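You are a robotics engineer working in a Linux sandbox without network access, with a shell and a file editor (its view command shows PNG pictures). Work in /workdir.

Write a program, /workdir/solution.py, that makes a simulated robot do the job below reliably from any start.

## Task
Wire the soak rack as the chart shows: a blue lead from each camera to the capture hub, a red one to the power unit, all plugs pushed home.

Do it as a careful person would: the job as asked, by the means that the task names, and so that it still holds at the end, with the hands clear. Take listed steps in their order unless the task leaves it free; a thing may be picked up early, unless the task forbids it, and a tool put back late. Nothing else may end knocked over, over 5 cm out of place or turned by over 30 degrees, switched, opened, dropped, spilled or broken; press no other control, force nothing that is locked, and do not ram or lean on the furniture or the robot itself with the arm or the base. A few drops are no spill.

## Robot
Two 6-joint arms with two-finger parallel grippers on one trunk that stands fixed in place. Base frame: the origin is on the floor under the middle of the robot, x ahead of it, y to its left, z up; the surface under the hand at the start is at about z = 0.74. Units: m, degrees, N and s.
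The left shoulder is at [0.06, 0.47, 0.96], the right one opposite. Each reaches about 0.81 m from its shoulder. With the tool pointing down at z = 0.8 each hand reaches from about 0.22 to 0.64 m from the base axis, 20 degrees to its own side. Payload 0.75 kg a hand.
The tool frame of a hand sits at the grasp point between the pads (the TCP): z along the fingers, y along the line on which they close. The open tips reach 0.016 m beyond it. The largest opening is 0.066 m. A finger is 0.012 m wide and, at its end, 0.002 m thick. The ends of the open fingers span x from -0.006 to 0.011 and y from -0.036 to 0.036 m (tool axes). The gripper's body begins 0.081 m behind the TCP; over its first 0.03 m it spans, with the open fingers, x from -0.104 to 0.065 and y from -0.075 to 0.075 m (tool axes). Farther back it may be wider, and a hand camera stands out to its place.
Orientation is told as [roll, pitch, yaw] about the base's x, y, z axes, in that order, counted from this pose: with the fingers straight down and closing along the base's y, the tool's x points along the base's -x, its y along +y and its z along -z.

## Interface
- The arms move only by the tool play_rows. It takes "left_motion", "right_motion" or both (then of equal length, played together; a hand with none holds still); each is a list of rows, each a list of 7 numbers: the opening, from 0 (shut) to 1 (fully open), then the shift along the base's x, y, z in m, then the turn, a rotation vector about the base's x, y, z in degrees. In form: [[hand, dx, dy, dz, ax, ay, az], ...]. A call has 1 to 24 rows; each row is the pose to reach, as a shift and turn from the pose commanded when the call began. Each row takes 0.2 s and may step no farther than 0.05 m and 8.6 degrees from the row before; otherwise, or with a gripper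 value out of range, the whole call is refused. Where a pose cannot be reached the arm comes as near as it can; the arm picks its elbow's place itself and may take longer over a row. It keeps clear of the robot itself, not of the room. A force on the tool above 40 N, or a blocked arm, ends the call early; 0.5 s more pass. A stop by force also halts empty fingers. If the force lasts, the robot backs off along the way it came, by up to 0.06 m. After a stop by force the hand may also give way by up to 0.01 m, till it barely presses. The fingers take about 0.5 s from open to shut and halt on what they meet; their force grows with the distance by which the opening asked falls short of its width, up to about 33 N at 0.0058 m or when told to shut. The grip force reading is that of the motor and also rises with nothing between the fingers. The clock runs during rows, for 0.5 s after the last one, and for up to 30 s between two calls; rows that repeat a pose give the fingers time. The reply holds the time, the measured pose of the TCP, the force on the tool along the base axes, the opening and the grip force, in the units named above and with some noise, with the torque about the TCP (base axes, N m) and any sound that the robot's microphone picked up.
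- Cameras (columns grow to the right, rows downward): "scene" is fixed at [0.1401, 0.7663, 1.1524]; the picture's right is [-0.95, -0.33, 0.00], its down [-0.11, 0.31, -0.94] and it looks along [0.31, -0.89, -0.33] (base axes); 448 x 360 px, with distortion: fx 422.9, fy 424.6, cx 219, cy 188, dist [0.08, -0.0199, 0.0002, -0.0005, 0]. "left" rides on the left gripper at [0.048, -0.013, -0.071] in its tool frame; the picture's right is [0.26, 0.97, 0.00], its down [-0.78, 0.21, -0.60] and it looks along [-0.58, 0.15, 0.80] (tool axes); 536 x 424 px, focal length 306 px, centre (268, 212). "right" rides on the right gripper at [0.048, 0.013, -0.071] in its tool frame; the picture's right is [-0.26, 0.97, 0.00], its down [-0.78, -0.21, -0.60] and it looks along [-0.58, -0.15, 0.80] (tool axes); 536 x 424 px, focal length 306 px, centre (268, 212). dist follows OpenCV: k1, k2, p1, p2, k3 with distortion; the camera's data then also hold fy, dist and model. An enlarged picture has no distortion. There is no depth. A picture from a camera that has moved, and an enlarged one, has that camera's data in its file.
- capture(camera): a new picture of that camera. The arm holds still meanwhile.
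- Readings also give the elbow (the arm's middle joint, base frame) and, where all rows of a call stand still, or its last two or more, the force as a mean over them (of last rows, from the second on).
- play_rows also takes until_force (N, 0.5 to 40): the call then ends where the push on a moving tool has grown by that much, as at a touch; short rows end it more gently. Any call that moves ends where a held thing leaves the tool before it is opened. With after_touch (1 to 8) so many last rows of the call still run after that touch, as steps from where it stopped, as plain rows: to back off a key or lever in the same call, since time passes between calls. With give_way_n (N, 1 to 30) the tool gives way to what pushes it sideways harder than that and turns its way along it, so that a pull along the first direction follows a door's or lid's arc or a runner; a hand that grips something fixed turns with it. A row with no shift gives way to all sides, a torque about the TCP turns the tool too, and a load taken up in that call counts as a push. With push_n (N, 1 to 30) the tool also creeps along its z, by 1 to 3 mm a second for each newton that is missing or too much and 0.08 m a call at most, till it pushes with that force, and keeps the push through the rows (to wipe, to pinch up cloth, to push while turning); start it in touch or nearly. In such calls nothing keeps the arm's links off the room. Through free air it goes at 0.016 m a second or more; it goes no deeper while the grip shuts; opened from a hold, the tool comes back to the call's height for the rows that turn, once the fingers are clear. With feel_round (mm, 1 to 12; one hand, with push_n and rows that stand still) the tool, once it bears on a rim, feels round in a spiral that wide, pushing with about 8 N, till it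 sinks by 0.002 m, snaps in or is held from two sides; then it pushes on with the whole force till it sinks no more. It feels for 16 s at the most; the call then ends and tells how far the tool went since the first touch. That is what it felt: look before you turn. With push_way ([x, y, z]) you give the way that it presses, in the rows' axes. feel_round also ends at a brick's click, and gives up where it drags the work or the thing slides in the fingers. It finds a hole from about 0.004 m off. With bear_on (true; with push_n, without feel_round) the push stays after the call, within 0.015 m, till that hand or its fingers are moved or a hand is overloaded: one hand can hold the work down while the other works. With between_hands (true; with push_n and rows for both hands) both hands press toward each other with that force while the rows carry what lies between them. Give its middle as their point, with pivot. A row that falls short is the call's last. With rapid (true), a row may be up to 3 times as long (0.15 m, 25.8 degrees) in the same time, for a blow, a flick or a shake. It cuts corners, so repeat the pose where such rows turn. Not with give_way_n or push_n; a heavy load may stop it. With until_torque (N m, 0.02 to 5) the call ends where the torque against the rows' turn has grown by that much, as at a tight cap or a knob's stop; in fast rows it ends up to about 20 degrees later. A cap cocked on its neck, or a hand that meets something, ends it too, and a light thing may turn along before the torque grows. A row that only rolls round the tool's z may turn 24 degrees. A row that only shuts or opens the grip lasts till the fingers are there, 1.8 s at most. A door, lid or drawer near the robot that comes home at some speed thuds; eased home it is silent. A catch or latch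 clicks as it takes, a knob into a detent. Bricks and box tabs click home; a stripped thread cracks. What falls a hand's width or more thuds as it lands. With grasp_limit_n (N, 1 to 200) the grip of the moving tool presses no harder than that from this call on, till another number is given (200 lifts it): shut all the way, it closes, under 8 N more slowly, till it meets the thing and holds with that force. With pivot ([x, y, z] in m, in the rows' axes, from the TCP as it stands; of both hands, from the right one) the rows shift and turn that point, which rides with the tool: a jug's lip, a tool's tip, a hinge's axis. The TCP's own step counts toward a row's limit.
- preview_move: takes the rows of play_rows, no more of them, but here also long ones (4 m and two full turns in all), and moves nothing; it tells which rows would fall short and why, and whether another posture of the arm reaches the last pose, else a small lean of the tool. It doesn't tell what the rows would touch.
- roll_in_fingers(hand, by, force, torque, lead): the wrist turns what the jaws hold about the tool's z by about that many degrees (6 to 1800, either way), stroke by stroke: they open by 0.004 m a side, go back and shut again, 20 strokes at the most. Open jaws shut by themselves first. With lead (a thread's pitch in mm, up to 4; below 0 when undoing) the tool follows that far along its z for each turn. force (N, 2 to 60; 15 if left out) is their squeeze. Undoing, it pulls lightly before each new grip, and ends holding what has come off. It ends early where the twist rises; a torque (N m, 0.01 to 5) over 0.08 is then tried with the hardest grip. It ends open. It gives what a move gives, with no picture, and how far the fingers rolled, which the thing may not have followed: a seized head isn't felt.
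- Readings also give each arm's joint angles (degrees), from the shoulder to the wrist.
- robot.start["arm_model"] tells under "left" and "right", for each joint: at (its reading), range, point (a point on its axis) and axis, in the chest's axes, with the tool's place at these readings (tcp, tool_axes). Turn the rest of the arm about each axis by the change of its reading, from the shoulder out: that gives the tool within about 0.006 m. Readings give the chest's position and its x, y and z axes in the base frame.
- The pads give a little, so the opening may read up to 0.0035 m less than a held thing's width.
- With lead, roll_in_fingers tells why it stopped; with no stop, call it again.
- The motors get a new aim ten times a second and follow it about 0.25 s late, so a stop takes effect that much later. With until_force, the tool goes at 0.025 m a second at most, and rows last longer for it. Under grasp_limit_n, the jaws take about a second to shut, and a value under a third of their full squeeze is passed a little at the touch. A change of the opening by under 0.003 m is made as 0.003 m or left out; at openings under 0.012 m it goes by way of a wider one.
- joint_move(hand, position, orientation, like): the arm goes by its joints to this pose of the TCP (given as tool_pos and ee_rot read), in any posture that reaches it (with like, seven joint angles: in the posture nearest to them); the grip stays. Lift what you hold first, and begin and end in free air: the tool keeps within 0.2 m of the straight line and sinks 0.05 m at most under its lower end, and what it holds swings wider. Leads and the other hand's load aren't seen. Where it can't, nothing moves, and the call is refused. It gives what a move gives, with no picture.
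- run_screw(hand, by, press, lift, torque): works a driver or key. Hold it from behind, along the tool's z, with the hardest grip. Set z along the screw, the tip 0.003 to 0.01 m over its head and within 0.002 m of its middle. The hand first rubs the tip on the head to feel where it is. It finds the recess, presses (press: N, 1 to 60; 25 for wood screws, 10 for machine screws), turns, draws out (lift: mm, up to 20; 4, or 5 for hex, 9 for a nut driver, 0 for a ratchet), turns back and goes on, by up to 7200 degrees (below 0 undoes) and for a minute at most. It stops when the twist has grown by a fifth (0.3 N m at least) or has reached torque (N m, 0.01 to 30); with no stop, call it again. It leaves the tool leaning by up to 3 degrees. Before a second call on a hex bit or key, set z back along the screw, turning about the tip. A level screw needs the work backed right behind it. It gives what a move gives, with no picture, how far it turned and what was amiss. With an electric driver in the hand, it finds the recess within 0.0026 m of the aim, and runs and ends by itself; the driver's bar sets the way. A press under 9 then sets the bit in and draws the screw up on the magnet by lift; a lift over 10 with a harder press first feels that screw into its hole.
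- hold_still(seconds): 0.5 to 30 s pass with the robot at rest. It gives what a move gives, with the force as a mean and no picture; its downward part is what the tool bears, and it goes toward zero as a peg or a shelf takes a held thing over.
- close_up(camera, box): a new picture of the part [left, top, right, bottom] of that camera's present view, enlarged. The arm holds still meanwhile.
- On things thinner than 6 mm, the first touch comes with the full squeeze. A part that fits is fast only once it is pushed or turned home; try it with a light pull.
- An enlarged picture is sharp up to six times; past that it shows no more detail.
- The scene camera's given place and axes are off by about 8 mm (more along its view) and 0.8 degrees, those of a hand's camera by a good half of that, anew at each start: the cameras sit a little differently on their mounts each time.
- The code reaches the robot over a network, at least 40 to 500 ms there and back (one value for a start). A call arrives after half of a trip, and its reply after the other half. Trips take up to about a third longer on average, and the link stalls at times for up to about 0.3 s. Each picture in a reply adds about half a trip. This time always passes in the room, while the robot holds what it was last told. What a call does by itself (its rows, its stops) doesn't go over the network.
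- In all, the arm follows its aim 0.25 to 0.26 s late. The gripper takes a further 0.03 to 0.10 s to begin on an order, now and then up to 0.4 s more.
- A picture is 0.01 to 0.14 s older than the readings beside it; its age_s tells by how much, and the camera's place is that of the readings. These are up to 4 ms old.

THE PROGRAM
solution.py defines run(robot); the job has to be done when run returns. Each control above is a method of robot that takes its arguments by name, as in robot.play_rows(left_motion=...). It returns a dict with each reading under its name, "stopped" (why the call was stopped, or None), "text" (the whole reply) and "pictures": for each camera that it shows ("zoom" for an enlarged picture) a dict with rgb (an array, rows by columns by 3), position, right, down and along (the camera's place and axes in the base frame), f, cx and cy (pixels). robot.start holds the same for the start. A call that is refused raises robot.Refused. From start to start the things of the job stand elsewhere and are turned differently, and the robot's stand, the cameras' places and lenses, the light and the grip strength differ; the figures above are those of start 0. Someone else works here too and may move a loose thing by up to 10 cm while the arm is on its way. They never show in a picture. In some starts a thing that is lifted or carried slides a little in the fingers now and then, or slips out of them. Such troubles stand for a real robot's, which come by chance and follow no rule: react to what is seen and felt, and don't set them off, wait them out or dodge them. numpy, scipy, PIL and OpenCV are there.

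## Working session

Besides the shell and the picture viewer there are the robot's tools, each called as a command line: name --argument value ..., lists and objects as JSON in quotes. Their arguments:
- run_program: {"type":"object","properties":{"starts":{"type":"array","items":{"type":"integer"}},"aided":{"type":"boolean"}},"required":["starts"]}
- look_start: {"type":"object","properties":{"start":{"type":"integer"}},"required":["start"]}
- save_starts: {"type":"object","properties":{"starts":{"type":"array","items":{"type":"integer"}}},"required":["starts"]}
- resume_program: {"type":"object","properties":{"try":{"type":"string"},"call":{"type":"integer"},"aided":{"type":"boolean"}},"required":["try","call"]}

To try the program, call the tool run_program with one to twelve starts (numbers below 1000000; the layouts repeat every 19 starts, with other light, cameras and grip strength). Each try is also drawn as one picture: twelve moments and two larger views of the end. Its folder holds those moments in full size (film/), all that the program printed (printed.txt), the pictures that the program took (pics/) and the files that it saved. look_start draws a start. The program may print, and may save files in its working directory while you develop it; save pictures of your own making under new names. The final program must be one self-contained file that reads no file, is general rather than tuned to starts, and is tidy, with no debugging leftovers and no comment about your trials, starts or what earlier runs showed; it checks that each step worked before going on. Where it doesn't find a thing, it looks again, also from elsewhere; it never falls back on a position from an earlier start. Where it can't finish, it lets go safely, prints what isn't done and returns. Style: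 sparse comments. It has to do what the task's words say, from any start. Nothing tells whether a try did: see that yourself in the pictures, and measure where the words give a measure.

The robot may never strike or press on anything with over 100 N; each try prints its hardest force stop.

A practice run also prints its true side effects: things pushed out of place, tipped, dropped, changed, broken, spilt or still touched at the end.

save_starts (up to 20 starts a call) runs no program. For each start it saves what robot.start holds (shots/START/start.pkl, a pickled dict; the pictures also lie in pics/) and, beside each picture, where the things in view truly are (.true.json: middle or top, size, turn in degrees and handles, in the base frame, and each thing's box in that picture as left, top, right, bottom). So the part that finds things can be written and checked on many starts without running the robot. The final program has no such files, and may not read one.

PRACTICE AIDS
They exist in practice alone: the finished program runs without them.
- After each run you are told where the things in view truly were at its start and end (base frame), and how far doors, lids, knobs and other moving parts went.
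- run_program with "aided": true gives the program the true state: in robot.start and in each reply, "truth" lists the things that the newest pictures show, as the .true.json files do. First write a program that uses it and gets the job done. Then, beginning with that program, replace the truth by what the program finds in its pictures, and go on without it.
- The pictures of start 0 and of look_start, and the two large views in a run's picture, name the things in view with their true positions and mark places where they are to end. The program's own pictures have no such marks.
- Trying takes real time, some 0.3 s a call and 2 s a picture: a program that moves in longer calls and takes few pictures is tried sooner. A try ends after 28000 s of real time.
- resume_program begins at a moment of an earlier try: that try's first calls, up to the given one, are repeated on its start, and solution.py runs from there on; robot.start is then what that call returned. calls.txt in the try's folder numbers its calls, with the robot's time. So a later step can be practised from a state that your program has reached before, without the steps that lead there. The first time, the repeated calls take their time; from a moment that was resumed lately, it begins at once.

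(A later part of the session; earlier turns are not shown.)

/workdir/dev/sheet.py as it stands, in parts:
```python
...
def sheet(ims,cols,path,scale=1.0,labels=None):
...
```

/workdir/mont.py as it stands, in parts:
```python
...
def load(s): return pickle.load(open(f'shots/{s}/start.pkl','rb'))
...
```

```bash
cd /workdir; cut -c1-200 src/p2_bench.py; cat src/p3_model.py
```

```text
# The bench and its labels

SOCKET_Z = 0.0320
BOX_TOP = SOCKET_Z + 0.0344
BOX_Y = {"blue": 0.240, "red": -0.240}
PORT_PITCH = 0.034
BAY_PITCH = 0.070
CAMERAS = "ABCD"

GLYPH_HEIGHT = 32
GLYPH_WIDTHS = {"1": 22, "2": 22, "3": 22, "4": 25, "A": 31, "B": 29, "C": 30, "D": 29,
                "DATA": 114, "POWER": 163, "CAPTURE": 211, "HUB": 92, "UNIT": 93}
GLYPH_BITS = (
    "eNqNlj3O3DYQhkegEbkwzAsESx/hA9JsESyv5HRbCCKDFClzBPsmUZ3mu0CAsEsZIhUNMJy8Q1Jeaf/gBR7sH8n5"
    "e2dEtZAZgfZkjEBkTmAGE+AHLwcI/z9j9OS0H9h4xdaP7LwGhgtZzuQ+JXImUTFpyDapZPKYTDHRMgfjeAHeWIZP"
    "Bf4lMkMgSzQsox8izk3GY6NX2XlVnB9KJnJ5XGxqmDSGStbByrmOvxRXuGKzyya5NEYbifQCPJEFztPAnhTQwPyD"
    "KF498Qgrox+T9iaO3sILhz1M+o9HOSJCBiq6v5PquZH/WNKLj4yPiBIpQeDyEQnAx0/E2RAHi8WGMkA6iCMohhz/"
    "LsWBm/UIVJDT+qWdq7jZqfYUP3ld8vWcrCvIZUAuw+w4FugAuawgnzgquIQ8tpyaWN2BcVSfg2Z4D3OIL9ugs9TM"
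    "ERVobUbtrJAa5pr+/0nWyh7Zixpks0A0i4IeVFReLYMfPHzKj2ItYrzbqnq5ZS4N+Ab/RF+wY5PN2Jrgf9StTovE"
    "hWKQxPkjkiy5uIf4vTI9QOISIPBioWsTRrGV9MbeIPZcaRnZv74DB4AjlCwAWDgiVOhC9umuK8cnBHkgtwDqyOcE"
    "yqmu0U1G0D7HekYN0oIRDOUIf89E7wHdY+pIHTo3OZme7FsRG/uYWGIqtVdc1dQmJksuoC8g9xlgziAmgF7ZxeR6"
    "TEONqfchlZ6/95hM6Z6/85jnPERKD5g6swJjJPdbxOmhI+0p4wSR3JSOmuJbnyx62ydRJ5lv0EQWbUwN0Ys93/bH"
    "Tkuu68hG9MhGt6rpqMqD1PLVhapfYZG6CQFkyV0grjpqmqp1MJd6oBY4V2wEW/dgFRxysVPPSrUGw3qO4q4l1d+t"
    "nFPkf6xbWk1Da8jY/Dpepexl02+847+Sx3CaVDidN0zy27hsOWxov6nGmfzpY9PD4aZUzH9udH1Bc5LaT3fIlURJ"
    "ZXxnYZkVBzdyrLOQf8VY+qUYHgo0MiMjJ0jpHelYp1Sfn1UbZjtDF3U9Q+uMSRvyRRNXs1NhdiqZnUljfo6LCjI/"
    "N6G+odZ/h1Yn3eqkeg+iqGo3V9Brufed9F/Y959pjzlfxSD9q7Z6Gkrr832+P8CHdX7wbU/maUiYE53hlrnjkHv3"
    "Kv3YetIAjZ4c4U7t/v6avoH5wTyrM0J8erL33HV87Pr90PQkz6sAIkjbmbnJy6lzfcey/XdZI4+2lfqsArHjLfPN"
    "2Hlp9utd7oYfvpRZ5lmnzredrkXL5aJltWr5tQiGfwa+6hnLDkOuWtr3kv1L/Cz37M+4s6Fnd8x7ao/vufTwNPiq"
    "+7fQ8JHefe8e2Km8/l3aFfDb+KjDm23deaNPW+t2d1ZJnZd7dW61rnc112v6DCe6+MlrsZk7qSM6Ci/Ht3RnbhX3"
    "BJl/Z9zxVqYHSF0wm0HE/S83vcndD+h6n17vf6Nvc4EXvhNzy5Paxu2u4l+/8/r83+xPndhzWvv6Qbxfr36d7Prk"
    "sfWZvGAURTybcrvimDoYQvuhrdxqdHtWi+PGbu73z3szq9h/P9/cdeZ+AbmGh1rTa52t9sWGh5OU+zn/AwV3U0Q=")


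def load_stencils():
    bits = np.unpackbits(np.frombuffer(zlib.decompress(base64.b64decode(GLYPH_BITS)), np.uint8))
    sheet = bits.reshape(-1, GLYPH_HEIGHT).T
    cuts = np.cumsum(list(GLYPH_WIDTHS.values()))[:-1]
    shapes = dict(zip(GLYPH_WIDTHS, np.split(sheet, cuts, axis=1)))
    shapes["slot"] = np.pad(np.zeros((26, 61)), 3, constant_values=1)
    shapes["jack"] = np.abs(np.hypot(*(np.mgrid[:32, :32] - 15.5)) - 14.4) < 1.6
    return {name: np.pad(shape.astype(np.float32), 7) for name, shape in shapes.items()}


def port_y(colour, number):
    return BOX_Y[colour] + (2.5 - number) * PORT_PITCH


def bay_y(camera, colour=None):
    side = {"blue": 0.5, "red": -0.5, None: 0}[colour]
    return (1.5 - CAMERAS.index(camera)) * BAY_PITCH + side * PORT_PITCH


def list_labels():
    """Each label's stencil name, its centre, and its steps for one stencil pixel."""
    labels = []

    def front(name, y, above, height):
        e = height / GLYPH_HEIGHT
        labels.append((name, *np.array([[0, y, SOCKET_Z + above], [0, -e, 0], [0, 0, -e]])))

    def top(name, y, x, height):
        e = height / GLYPH_HEIGHT
        labels.append((name, *np.array([[x, y, BOX_TOP], [0, -e, 0], [-e, 0, 0]])))

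    for colour, shape, height in (("blue", "slot", 0.0071), ("red", "jack", 0.0079)):
        for number, aside in zip(range(1, 5), (-0.0002, 0.0002, 0.0002, 0.0001)):
            y = port_y(colour, number)
            front(str(number), y + aside, 0.0211, 0.0134)
            top(str(number), y + aside, 0.0143, 0.0163)
            front(shape, y, 0, height)
        for camera in CAMERAS:
            front(shape, bay_y(camera, colour), 0, height)
    for camera in CAMERAS:
        front(camera, bay_y(camera), 0.0231, 0.0133)
        top(camera, bay_y(camera), 0.0124, 0.0163)
        front("DATA", bay_y(camera, "blue"), -0.01685, 0.0059)
        front("POWER", bay_y(camera, "red"), -0.01685, 0.0046)
    top("CAPTURE", BOX_Y["blue"] + 0.0190, 0.0504, 0.0113)
    top("HUB", BOX_Y["blue"] - 0.0396, 0.0504, 0.0113)
    top("POWER", BOX_Y["red"] + 0.0230, 0.0505, 0.0130)
    top("UNIT", BOX_Y["red"] - 0.0350, 0.0505, 0.0133)
    return labels


STENCILS = load_stencils()
LABELS = list_labels()


def label_scores(view, white, label, reach):
    """How well a label matches at each shift from where it is expected."""
    name, centre, across, down = label
    stencil = STENCILS[name]
    h, w = stencil.shape
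    frame = np.array([[0, 0], [w, 0], [w, h], [0, h]]) - 0.5
    corners = centre + np.outer(frame[:, 0] - (w - 1) / 2, across)
    corners += np.outer(frame[:, 1] - (h - 1) / 2, down)
    if view.local(corners)[:, 2].min() < 0.02:
        return None
    px = view.project(corners)
    lo, hi = np.floor(px.min(0)).astype(int), np.ceil(px.max(0)).astype(int) + 1
    a, b = np.maximum(lo - reach, 0), np.minimum(hi + reach, view.size)
    area = cv2.contourArea(px.astype(np.float32), True)
    if (b - a < hi - lo + 2).any() or area < 7 * norm(np.diff(px[:3], axis=0), axis=1).max():
        return None
    fine = 3 if area < 6000 else 1
    H = cv2.getPerspectiveTransform(frame.astype(np.float32),
                                    ((px - lo + 0.5) * fine - 0.5).astype(np.float32))
    size = tuple(int(v) for v in hi - lo)
    both = cv2.warpPerspective(np.dstack([stencil, np.ones_like(stencil)]), H,
                               (size[0] * fine, size[1] * fine))
    both = cv2.resize(both, size, interpolation=cv2.INTER_AREA)
    scores = cv2.matchTemplate(white[a[1]:b[1], a[0]:b[0]],
                               cv2.GaussianBlur(both[..., 0], (0, 0), 0.7), cv2.TM_CCOEFF_NORMED,
                               mask=(both[..., 1] > 0.5).astype(np.float32))
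    scores[~(np.abs(scores) < 1.001)] = 0
    out = np.zeros((2 * reach + 1,) * 2, np.float32)
    x, y = a - lo + reach
    out[y:y + scores.shape[0], x:x + scores.shape[1]] = scores
    return out


def peak(scores):
    """Place of the best score from the middle, to a fraction of a pixel, and that score."""
    y, x = np.unravel_index(np.argmax(scores), scores.shape)
    n = np.pad(scores, 1)[y:y + 3, x:x + 3].astype(float)
    slope = np.array([n[1, 2] - n[1, 0], n[2, 1] - n[0, 1]]) / 2
    mixed = (n[2, 2] + n[0, 0] - n[0, 2] - n[2, 0]) / 4
    bend = np.array([[n[1, 2] + n[1, 0] - 2 * n[1, 1], mixed],
                     [mixed, n[2, 1] + n[0, 1] - 2 * n[1, 1]]])
    if (n == 0).any() or np.linalg.det(bend) < 1e-9:
        return np.zeros(2), 0
    step = np.clip(np.linalg.solve(bend, slope), -1, 1)
    return np.array([x, y]) - step - (len(scores) - 1) / 2, n[1, 1]


def fit_camera(view, points, pixels, expected, spread):
    """Moves the view's camera to fit; returns the errors and the fit's normal equations."""
    prior = np.linalg.inv(spread)
    for soft in (20, 8, 3, 1.5, 1, 1, 1):
        slopes = view.slopes(points)
        J = -np.concatenate([slopes, np.cross((points - view.T[:3, 3])[:, None], slopes)], 2)
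        error = pixels - view.project(points)
        weight = 1 / (1 + (norm(error, axis=1) / soft) ** 2) / 0.35 ** 2
        info = np.einsum("n,nia,nib->ab", weight, J, J)
        pull = np.einsum("n,nia,ni->a", weight, J, error)
        step = np.linalg.solve(info + prior, pull + prior @ twist(expected, view.T))
        view.T = moved(view.T, step)
    return norm(error, axis=1), info, pull - info @ step


def find_labels(view, spread):
    """Corrects the view's camera pose, known within the covariance spread, on the labels."""
    expected = view.T
    white = cv2.GaussianBlur(view.rgb.min(2).astype(np.float32), (0, 0), 0.5)
    distance = max(0.08, norm(view.T[[0, 2], 3] - [0, SOCKET_Z]))
    doubt = np.sqrt(np.diag(spread))
    reach = int(np.clip(2.5 * view.f * np.hypot(doubt[:3].max() / distance, doubt[3:].max()), 8, 60))
    if reach > 16:
        maps = [(label, label_scores(view, white, label, reach)) for label in LABELS
                if label[0] not in ("slot", "jack")]
        maps = [(label, m) for label, m in maps if m is not None]
        if len(maps) < 3:
            return 0, None, None
        votes = sum(cv2.dilate(np.clip(m - 0.5, 0, 1) ** 2, np.ones((17, 17))) for _, m in maps)
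        y, x = np.unravel_index(np.argmax(cv2.GaussianBlur(votes, (0, 0), 3)), votes.shape)
        window = np.zeros_like(votes)
        window[max(0, y - 12):y + 13, max(0, x - 12):x + 13] = 1
        hits = [(label[1], *peak(m * window)) for label, m in maps]
        hits = [(point, view.project(point) + shift) for point, shift, s in hits if s > 0.68]
        if len(hits) < 3:
            return 0, None, None
        fit_camera(view, *map(np.array, zip(*hits)), expected, spread)
    for near in (min(reach, 12), 4):
        hits = []
        for label in LABELS:
            scores = label_scores(view, white, label, near)
            shift, score = (None, 0) if scores is None else peak(scores)
            if score > (0.66 if label[0] in ("slot", "jack") else 0.8):
                hits.append((label[1], view.project(label[1]) + shift))
        if not hits:
            view.T = expected
            return 0, None, None
        errors, info, pull = fit_camera(view, *map(np.array, zip(*hits)), expected, spread)
    return int((errors < 1.5).sum()), info, pull


# Arm model

JOINTS = [0, 1, 3, 4, 5, 6]
MOUNTS = {side: pose(rot(rotvec(np.array([[0.2560 * s, -0.7757, -0.5768],
                                          [0.9667, 0.2054 * s, 0.1529 * s],
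                                          [0.0, -0.5968, 0.8024]]))), [0.048, -0.0127 * s, -0.071])
          for side, s in (("left", 1), ("right", -1))}
# Unknowns: joint offsets, camera mount, the bench's pose, sag of the joints, link lengths.
PRIOR = np.r_[0.025, 0.012, 0.012, 0.06, 0.03, 0.06, [0.005] * 3, [0.008] * 3,
              0.04, 0.04, 0.01, 0.004, 0.004, 0.03, 0.002, 0.002, 0.01, 0.002, 0.002]
PLAY = np.radians([0.05, 0.05, 0.07, 0.12, 0.12, 0.12])


class Model:
    """Kinematics of one arm, as read and as it truly stands in the bench frame."""

    def __init__(self, start, side):
        data = start["arm_model"][side]
        self.at = np.radians(data["at"])[JOINTS]
        self.limits = np.radians(data["range"])[JOINTS]
        self.axes = np.array(data["axis"])[JOINTS]
        self.axes /= norm(self.axes, axis=1, keepdims=True)
        self.points = np.array(data["point"])[JOINTS] + start["chest position"]
        self.tool = pose(rot(rotvec(np.array(data["tool_axes"]).T)),
                         np.add(data["tcp"], start["chest position"]))
        self.mount = MOUNTS[side]
        self.bench = np.eye(4)
        self.unknowns = np.zeros(len(PRIOR))
        self.spread = np.diag(PRIOR ** 2)
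        self.play = np.zeros(6)
        self.sightings = []

    def chain(self, q):
        """The tool's pose in the base frame, with the joints' axes and places."""
        R, t = np.eye(3), np.zeros(3)
        axes, points = np.empty((2, 6, 3))
        for k, (axis, point) in enumerate(zip(self.axes, self.points)):
            axes[k], points[k] = R @ axis, R @ point + t
            R = R @ rot(axis * (q[k] - self.at[k]))
            t = points[k] - R @ point
        return pose(R, t) @ self.tool, axes, points

    def read(self, q):
        T, axes, points = self.chain(q)
        return T, np.r_[np.cross(axes, T[:3, 3] - points).T, axes.T]

    def true(self, q, play=None):
        """The tool's pose in the bench frame and its Jacobian."""
        T, axes, points, _, _ = self.corrected(q, self.play if play is None else play)
        return T, np.r_[np.cross(axes, T[:3, 3] - points).T, axes.T]

    def corrected(self, q, play):
        u = self.unknowns
        T, axes, points = self.chain(q)
        masses = np.array([points[2], points[4], T[:3, 3]])
        loads = np.array([np.cross(w @ masses - w.sum() * points[k], [0, 0, -1]) @ axes[k] for k, w in
                          ((1, np.array([7, 7, 4])), (2, np.array([0, 7, 4])), (4, np.array([0, 0, 4])))])
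        q = q + u[:6] + play
        q[[1, 2, 4]] += u[18:21] * loads
        T, axes, points = self.chain(q)
        B = pose(rot(u[15:18]), u[12:15]) @ self.bench
        points = apply(B, points)
        links = np.array([points[2] - points[1], points[4] - points[2]])
        links /= norm(links, axis=1, keepdims=True)
        return moved(B @ T, u[21:23] @ links), axes @ B[:3, :3].T, points, loads, links

    def lens(self):
        """The camera's pose in the tool frame."""
        return moved(self.mount, self.unknowns[6:12])

    def camera(self, q, play):
        """The camera's pose, and how it moves with the unknowns and with the joints."""
        T, axes, points, loads, links = self.corrected(q, play)
        C = T @ self.lens()
        J = np.r_[np.cross(axes, C[:3, 3] - points).T, axes.T]
        H = np.zeros((6, len(PRIOR)))
        H[:, :6] = J
        H[:3, 6:9] = H[3:, 9:12] = T[:3, :3]
        H[:, 12:18] = np.eye(6)
        H[:3, 15:18] = np.cross(np.eye(3), C[:3, 3] - self.unknowns[12:15]).T
        H[:, 18:21] = J[:, [1, 2, 4]] * loads
        H[:3, 21:23] = links.T
        return C, H, J

    def solve(self, goal, q, forward):
        """Joint angles near q for a pose, and the distance and angle left over."""
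        for _ in range(60):
            T, J = forward(q)
            error = twist(goal, T) * [1, 1, 1, 0.2, 0.2, 0.2]
            J = J * np.array([1, 1, 1, 0.2, 0.2, 0.2])[:, None]
            step = np.linalg.solve(J.T @ J + 1e-5 * np.eye(6), J.T @ error)
            if norm(error) < 2e-5 or np.abs(step).max() < 1e-5:
                break
            q = q + step * min(1, 0.25 / np.abs(step).max())
            q = np.clip(q, *self.limits.T)
        return q, norm(error)

    def view(self, picture, q, learn=True):
        """The picture with its camera placed in the bench frame, and the count of labels seen."""
        q, _ = self.solve(camera_pose(picture) @ inverse(self.mount), q, self.read)
        C, H, J = self.camera(q, np.zeros(6))
        noise = (J * PLAY ** 2) @ J.T + np.diag([2e-4] * 3 + [5e-4] * 3) ** 2
        view = View(picture, C)
        view.labels, info, pull = find_labels(view, H @ self.spread @ H.T + noise)
        if learn and view.labels >= (2 if len(self.sightings) > 3 else 6):
            soften = np.linalg.inv(np.eye(6) + info @ noise)
            self.sightings.append((q, view.T, soften @ info, soften @ pull))
            self.calibrate()
            C, _, J = self.camera(q, np.zeros(6))
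            self.play = PLAY ** 2 * (J.T @ soften @ (info @ twist(view.T, C) + pull))
        elif learn:
            view.T, self.play = C, np.zeros(6)
        return view

    def calibrate(self):
        for _ in range(4 if len(self.sightings) < 8 else 1):
            normal, right = np.diag(PRIOR ** -2), -self.unknowns / PRIOR ** 2
            for q, seen, info, pull in self.sightings:
                C, H, _ = self.camera(q, np.zeros(6))
                error = twist(seen, C)
                weight = 1 / (1 + error @ info @ error / 60) if len(self.sightings) >= 8 else 1
                normal = normal + weight * H.T @ info @ H
                right = right + weight * H.T @ (info @ error + pull)
            self.spread = np.linalg.inv(normal)
            self.unknowns = self.unknowns + self.spread @ right

    def find_bench(self, picture, q):
        """Searches a picture for the boxes, wherever they stand ahead."""
        best, found = 0, None
        for x, y in itertools.product((0.54, 0.48, 0.60), sorted(np.arange(-4, 5) * 0.05, key=abs)):
            self.bench = pose(None, [-x, -y, -0.74])
            count = self.view(picture, q, learn=False).labels
            if count > best:
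                best, found = count, self.bench
            if best >= 16:
                break
        self.bench = np.eye(4) if found is None else found
        return best >= 8
```

```bash
cd /workdir; cat dev/base0.py; cat dev/lib.py dev/sheet.py dev/t1.py dev/e5.py
```

```text
import numpy as np, cv2, pickle, time
from scipy.spatial.transform import Rotation as Rot
R0=np.diag([-1.,1,-1])
def ori(r,p,y): return Rot.from_euler('xyz',[r,p,y],degrees=True).as_matrix()@R0
LOG=[]
class Arm:
    def __init__(s,robot,side):
        s.robot=robot; s.side=side; s.take(robot.start); s.cp=s.p.copy(); s.cR=s.R.copy(); s.grip=1.0
    def take(s,r):
        s.r=r; s.p=np.array(r[s.side+'_tool_pos']); s.R=ori(*r[s.side+'_ee_rot']); s.f=np.array(r[s.side+'_ft_force'])
    def go(s,p,R,grip=None,step=0.04,astep=7,hold=0,n=None,**kw):
        if grip is not None: s.grip=grip
        p=np.array(p,float)
        while True:
            d=p-s.cp; w=Rot.from_matrix(R@s.cR.T).as_rotvec(degrees=True)
            N=n or max(1,int(np.ceil(max(np.linalg.norm(d)/step,np.linalg.norm(w)/astep))))
            m=min(N,24-hold)
            rows=[[s.grip,*(d*k/N),*(w*k/N)] for k in range(1,m+1)]
            rows+=[rows[-1]]*hold
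            t=time.time()
            r=s.robot.play_rows(**{s.side+'_motion':[[float(v) for v in x] for x in rows]},**kw)
            s.dt=time.time()-t
            s.cp=s.cp+d*m/N; s.cR=Rot.from_rotvec(w*m/N,degrees=True).as_matrix()@s.cR
            s.take(r)
            if r['stopped']: print('STOP',r['stopped']); return r
            if m==N: return r
    def err(s):
        return np.round((s.p-s.cp)*1e3,1), np.round(Rot.from_matrix(s.R@s.cR.T).as_rotvec(degrees=True),1)
def proj(p,X):
    d=np.array(X)-p['position']; z=d@p['along']
    return np.array([p['cx']+p['f']*(d@p['right'])/z,p['cy']+p.get('fy',p['f'])*(d@p['down'])/z])
OUT=[]
def shot(robot,cam,tag='',X=None,zoom=3):
    if X is None: r=robot.capture(camera=cam)
    else:
        p=robot.start['pictures']['scene'] if cam=='scene' else OUT[-1][2]['pictures'][cam]
        S=np.array(p['rgb'].shape[1::-1]); w=S/2/zoom; u=np.clip(proj(p,X),w,S-w)
        r=robot.close_up(camera=cam,box=[int(v) for v in (*(u-w),*(u+w))])
    OUT.append((tag,cam,r)); return r
def settle(A,p,R,n=2,**kw):
    A.go(p,R,**kw)
    for k in range(n):
        A.go(A.cp+(np.array(p)-A.p),R@A.R.T@A.cR)
        print('  settle',np.round((A.p-p)*1e3,1),np.round(Rot.from_matrix(A.R@R.T).as_rotvec(degrees=True),1),A.f)
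def brief(r,side='left'):
    skip=('right_','left_','chest','time','left joints','right joints')
    print('   t',r['time'],r[side+'_tool_pos'],r[side+'_ee_rot'],'F',r[side+'_ft_force'],r.get(side+'_mean force'),'T',r[side+'_torque'],r[side+'_opening'],[l for l in r['text'].split('\n') if not l.startswith(skip)])
def plug(r,X):
    T=[t for t in r.get('truth',[]) if 'plug' in t['name']]
    t=min(T,key=lambda t:np.linalg.norm(np.array(t['centre'])-X)); return t['centre'],t['yaw'],t['tilt']
import sys,glob,pickle,time
sys.path.insert(0,'/workdir/dev')
from sheet import sheet
import numpy as np
np.set_printoptions(precision=2,suppress=True,linewidth=200)
for _f in sorted(glob.glob('/workdir/src/p*.py')): exec(compile(open(_f).read(),_f,'exec'))
import cv2,numpy as np
def sheet(ims,cols,path,scale=1.0,labels=None):
    h=max(i.shape[0] for i in ims); w=max(i.shape[1] for i in ims)
    out=[]
    for k,i in enumerate(ims):
        if i.ndim==2: i=cv2.cvtColor(i,cv2.COLOR_GRAY2RGB)
        t=np.zeros((h,w,3),np.uint8); t[:i.shape[0],:i.shape[1]]=i[...,::-1]
        if labels: cv2.putText(t,str(labels[k]),(4,16),0,0.5,(0,255,255),1)
        out.append(t)
    while len(out)%cols: out.append(out[0]*0)
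    m=np.vstack([np.hstack(out[i:i+cols]) for i in range(0,len(out),cols)])
    if scale!=1: m=cv2.resize(m,None,fx=scale,fy=scale,interpolation=cv2.INTER_AREA if scale<1 else cv2.INTER_CUBIC)
    cv2.imwrite(path,m)
from lib import *
RES={}
for s,runs in ((0,['004','003','009']),(1,['004','009']),(14,['004','009']),(4,['004'])):
    st=pickle.load(open(f'shots/{s}/start.pkl','rb'))
    for side in('left','right'):
        M=Model(st,side); first=True; E=[]; t0=time.time(); V=[]
        for run in runs:
            o=pickle.load(open(f'runs/{run}_start{s}/out.pkl','rb'))
            for tag,sd,r in o:
                if sd!=side: continue
                p=list(r['pictures'].values())[0]
                if tag=='z':
                    V.append((run,tag,View(p,V[-1][2].T@inverse(lastread)@camera_pose(p)),V[-1][3],r.get('truth'))); continue
                lastread=camera_pose(p)
                if first: print('bench',M.find_bench(p,M.at),M.bench[:3,3]); first=False
                q,_=M.solve(camera_pose(p)@inverse(M.mount),M.at,M.read)
                C=M.camera(q,np.zeros(6))[0]
                v=M.view(p,q); V.append((run,tag,v,v.labels,r.get('truth')))
                X=v.T@pose(None,[0,0.02,0.1]); Y=C@pose(None,[0,0.02,0.1])
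                E.append(np.r_[v.labels,twist(X,Y)*[1e3,1e3,1e3,57.3,57.3,57.3]])
        E=np.array(E); u=M.unknowns
        print(s,side,round(time.time()-t0,1),E[:,0].astype(int),'\n  pred rms',np.sqrt((E[6:,1:][E[6:,0]>4]**2).mean(0)),'\n  dq',np.degrees(u[:6]),'mt',u[6:9]*1e3,np.degrees(u[9:12]),'b',(u[12:15]+M.bench[:3,3])*1e3,np.degrees(u[15:18]),'sag',u[18:]*1e3)
        RES[s,side]=(u,[(a,b,dict(rgb=v.rgb,f=v.f,cx=v.centre[0]+.5,cy=v.centre[1]+.5),v.T,n,t) for a,b,v,n,t in V])
pickle.dump(RES,open('dev/t1.pkl','wb'))
def run(robot):
    rng=np.random.default_rng(1)
    A={'left':Arm(robot,'left'),'right':Arm(robot,'right')}
    LOG=[]
    def log(a,tag): LOG.append((tag,a.side,a.cp.copy(),a.cR.copy(),{k:v for k,v in a.r.items() if k not in('pictures','text')}))
    A['right'].go([0.30,-0.40,1.0],ori(0,0,0))
    T=[t for t in robot.start['truth'] if 'plug' in t['name']]
    for side,sg in(('left',1),('right',-1)):
        a=A[side]
        for P in ([0.47,sg*0.20,0.83],[0.47,sg*0.02,0.83]):
            R=ori(0,-30,0); a.go(P,R,grip=0.4); log(a,'far')
            d=np.zeros(3); w=np.zeros(3)
            for k in range(16):
                sc=1 if k%4==0 else 0.25
                d=d*0.8+rng.normal(size=3)*0.008*sc; w=w*0.8+rng.normal(size=3)*1.5*sc
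                a.go(P+d,Rot.from_rotvec(w,degrees=True).as_matrix()@R); log(a,'rnd')
                if k%4==0:
                    a.take(robot.hold_still(seconds=1)); log(a,'hold')
        a.go([0.49,sg*0.17,0.80],ori(0,-30,0),grip=0); log(a,'far')
        for k in range(17):
            a.go(a.cp+[0.004,sg*0.0015*(k>8),0.001*(k>8)],a.cR); log(a,'push')
            if abs(a.f[0])>26: break
        for k in range(5):
            a.go(a.cp-[0.006,0,0],a.cR); log(a,'back')
        a.go([0.46,sg*0.17,0.83],ori(0,-30,0),grip=1)
        t=[t for t in T if t['name']==('data plug' if sg>0 else 'power plug')]
        c=np.array(sorted(t,key=lambda t:abs(t['centre'][1]-sg*.14))[0]['centre'])
        for (dx,dy,dz,pt,yw) in [(0,0,.06,-25,0),(0.02,0,.10,0,0),(0.04,0.0,.12,15,0),(0.0,0.03,.09,-10,-45),(0.0,-0.03,.09,-10,45),(0.01,sg*.02,.07,-20,-sg*70)]:
            a.go(c+[dx,dy,dz],ori(0,pt,yw),hold=2); log(a,'view'); shot(robot,side,'v'); shot(robot,side,'z',X=c,zoom=3)
        for g in (1,.6,.4,.2):
            a.go([0.40,sg*0.25,0.86],ori(0,10,0),grip=g,hold=3); log(a,'fing'); shot(robot,side,'f%.4f'%a.r[side+'_opening'])
        a.go([0.30,sg*0.40,1.0],ori(0,0,0),grip=1)
    pickle.dump(OUT,open('out.pkl','wb')); pickle.dump(LOG,open('log.pkl','wb'))
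```

```bash
cd /workdir; sed -i 's/"CAPTURE": 211, "HUB": 92, "UNIT": 93/"CAPTURE": 210, "HUB": 94, "UNIT": 92/' src/p2_bench.py; cat > dev/c1.py <<'E'
from lib import *
RES=pickle.load(open('dev/t1.pkl','rb'))
ims=[];lab=[]
for (s,side),(u,V) in RES.items():
    if s!=0 : continue
    for k,(run,tag,p,T,n,t) in enumerate(V):
        if run=='009' and tag in('v','z'): ims.append(p['rgb']); lab.append(f'{s}{side} {k} {tag} {n}')
print([i.shape for i in ims])
sheet(ims[:12],4,'v/a.png',0.8,lab[:12]); sheet(ims[12:],4,'v/b.png',0.8,lab[12:])
E
python3 dev/c1.py; ls runs/009_start0 runs/009_start0/film
```

```text
[(424, 536, 3), (424, 536, 3), (424, 536, 3), (424, 536, 3), (424, 536, 3), (424, 536, 3), (424, 536, 3), (424, 536, 3), (424, 536, 3), (424, 536, 3), (424, 536, 3), (424, 536, 3), (424, 536, 3), (424, 536, 3), (424, 536, 3), (424, 536, 3), (424, 536, 3), (424, 536, 3), (424, 536, 3), (424, 536, 3), (424, 536, 3), (424, 536, 3), (424, 536, 3), (424, 536, 3)]
runs/009_start0:
calls.txt
film
film.png
log.pkl
out.pkl
pics
printed.txt
solution.py

runs/009_start0/film:
00_0s.png
01_17s.png
02_33s.png
03_50s.png
04_68s.png
05_87s.png
06_110s.png
07_133s.png
08_157s.png
09_186s.png
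10_219s.png
11_248s.png
```

View /workdir/v/a.png

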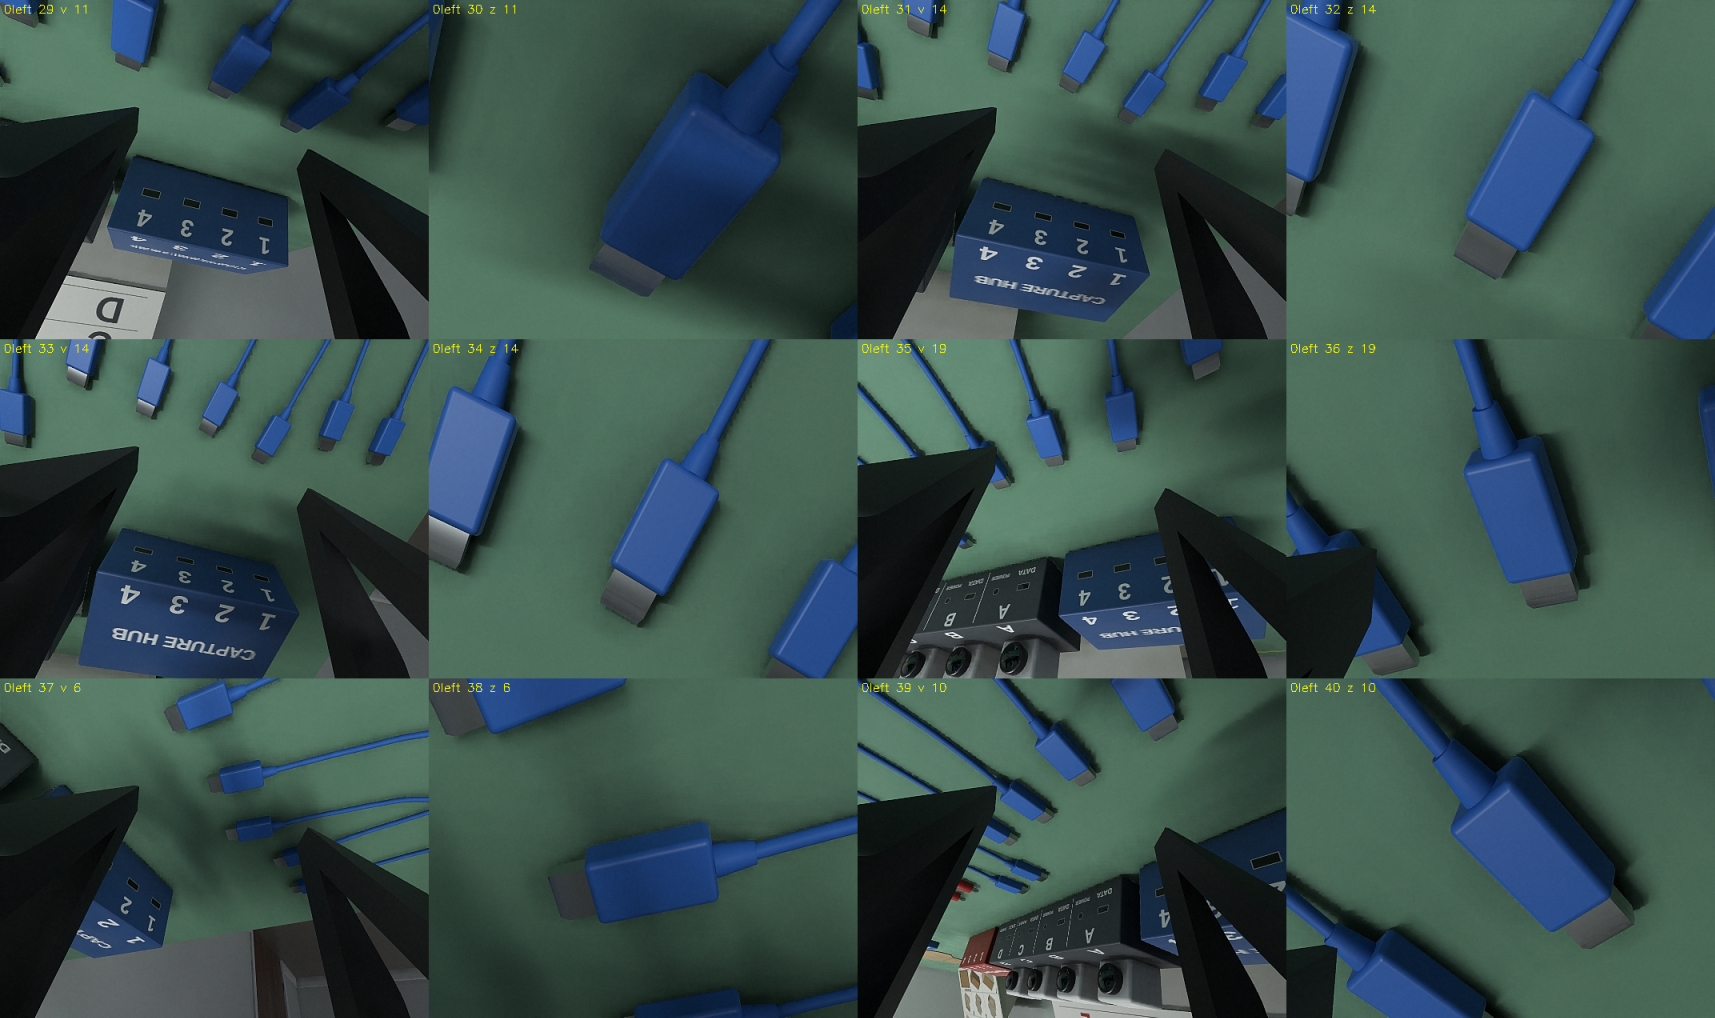

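View /workdir/v/b.png

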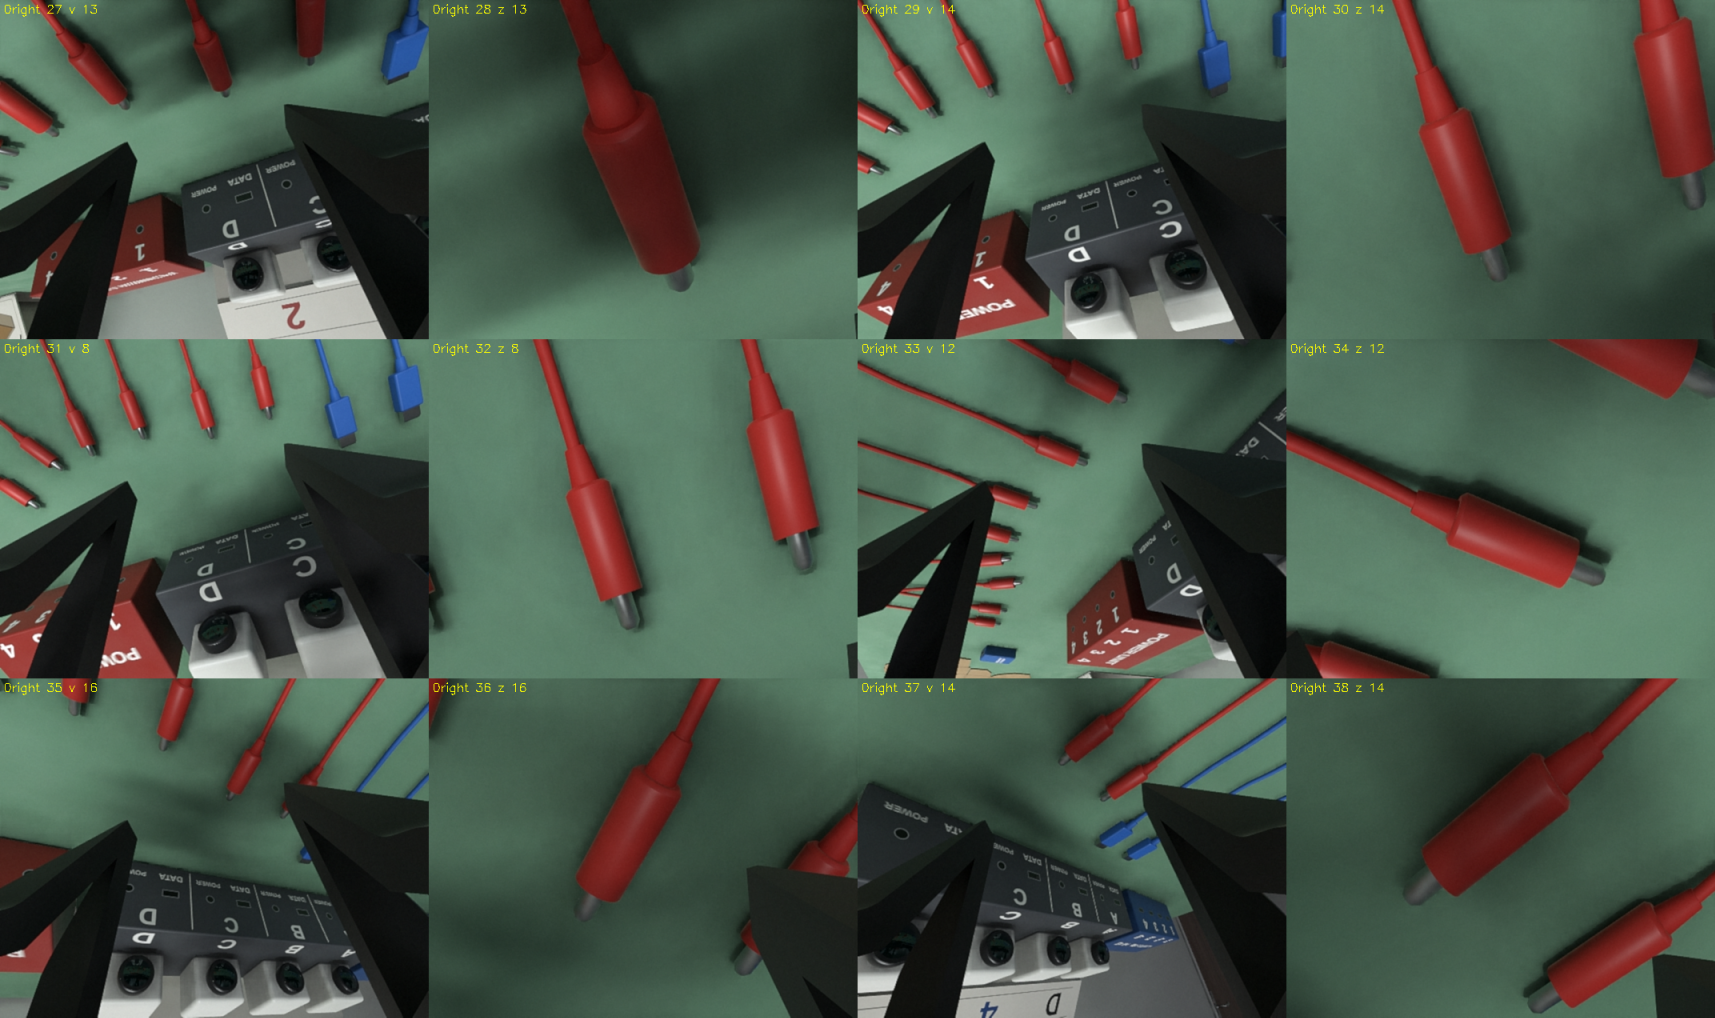

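View /workdir/start0/pics/000_scene.png

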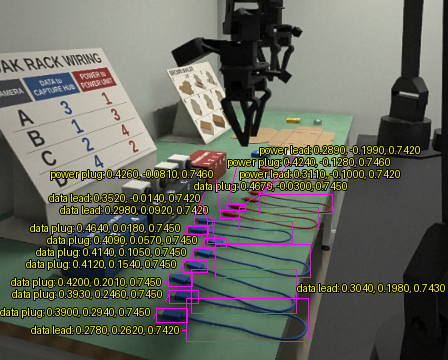

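```bash
cd /workdir; cat dev/show.py; for r in 005 006 007 008; do ls runs/${r}_start0/pics | tr '\n' ' '; echo; done; python3 - <<'E'
import sys; sys.path.insert(0,'dev')
from sheet import sheet
import pickle
ims=[];lab=[]
for r in('005','006','007','008'):
    try:o=pickle.load(open(f'runs/{r}_start0/out.pkl','rb'))
    except Exception as e: print(r,e); continue
    for k,(t,c,x) in enumerate(o):
        if c=='left': ims.append(list(x['pictures'].values())[0]['rgb']); lab.append(f'{r} {k} {t}')
print(len(ims))
sheet(ims[:16],4,'v/a.png',0.8,lab[:16])
E
```

```text
import pickle,sys,glob
sys.path.insert(0,'dev')
from sheet import *
o=pickle.load(open(sys.argv[1]+'/out.pkl','rb'))
cols=int(sys.argv[2]); sc=float(sys.argv[3])
idx=eval(sys.argv[4]) if len(sys.argv)>4 else range(len(o))
ims=[]
for i in idx:
    t,s,r=o[i]; im=list(r['pictures'].values())[0]['rgb']
    if s!='scene': im=im[::-1,::-1]
    ims.append((255*(im/255.)**0.7).astype(np.uint8))
sheet(ims,cols,'v/a.png',sc,labels=[f'{i} {o[i][0]}' for i in idx])
000_left.json 000_left.png 000_right.json 000_right.png 000_scene.json 000_scene.png 004_left.json 004_left.png 006_zoom.json 006_zoom.png 010_left.json 010_left.png 011_zoom.json 011_zoom.png 014_left.json 014_left.png 015_zoom.json 015_zoom.png 018_left.json 018_left.png 019_zoom.json 019_zoom.png 024_left.json 024_left.png 025_zoom.json 025_zoom.png 026_zoom.json 026_zoom.png 027_zoom.json 027_zoom.png 
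025_scene.json 025_scene.png 028_zoom.json 028_zoom.png 032_zoom.json 032_zoom.png 035_zoom.json 035_zoom.png 039_zoom.json 039_zoom.png 042_zoom.json 042_zoom.png 046_zoom.json 046_zoom.png 049_zoom.json 049_zoom.png 
026_scene.json 026_scene.png 034_zoom.json 034_zoom.png 040_zoom.json 040_zoom.png 046_zoom.json 046_zoom.png 052_zoom.json 052_zoom.png 058_zoom.json 058_zoom.png 064_zoom.json 064_zoom.png 065_zoom.json 065_zoom.png 
026_scene.json 026_scene.png 031_zoom.json 031_zoom.png 035_zoom.json 035_zoom.png 037_zoom.json 037_zoom.png 
6
```

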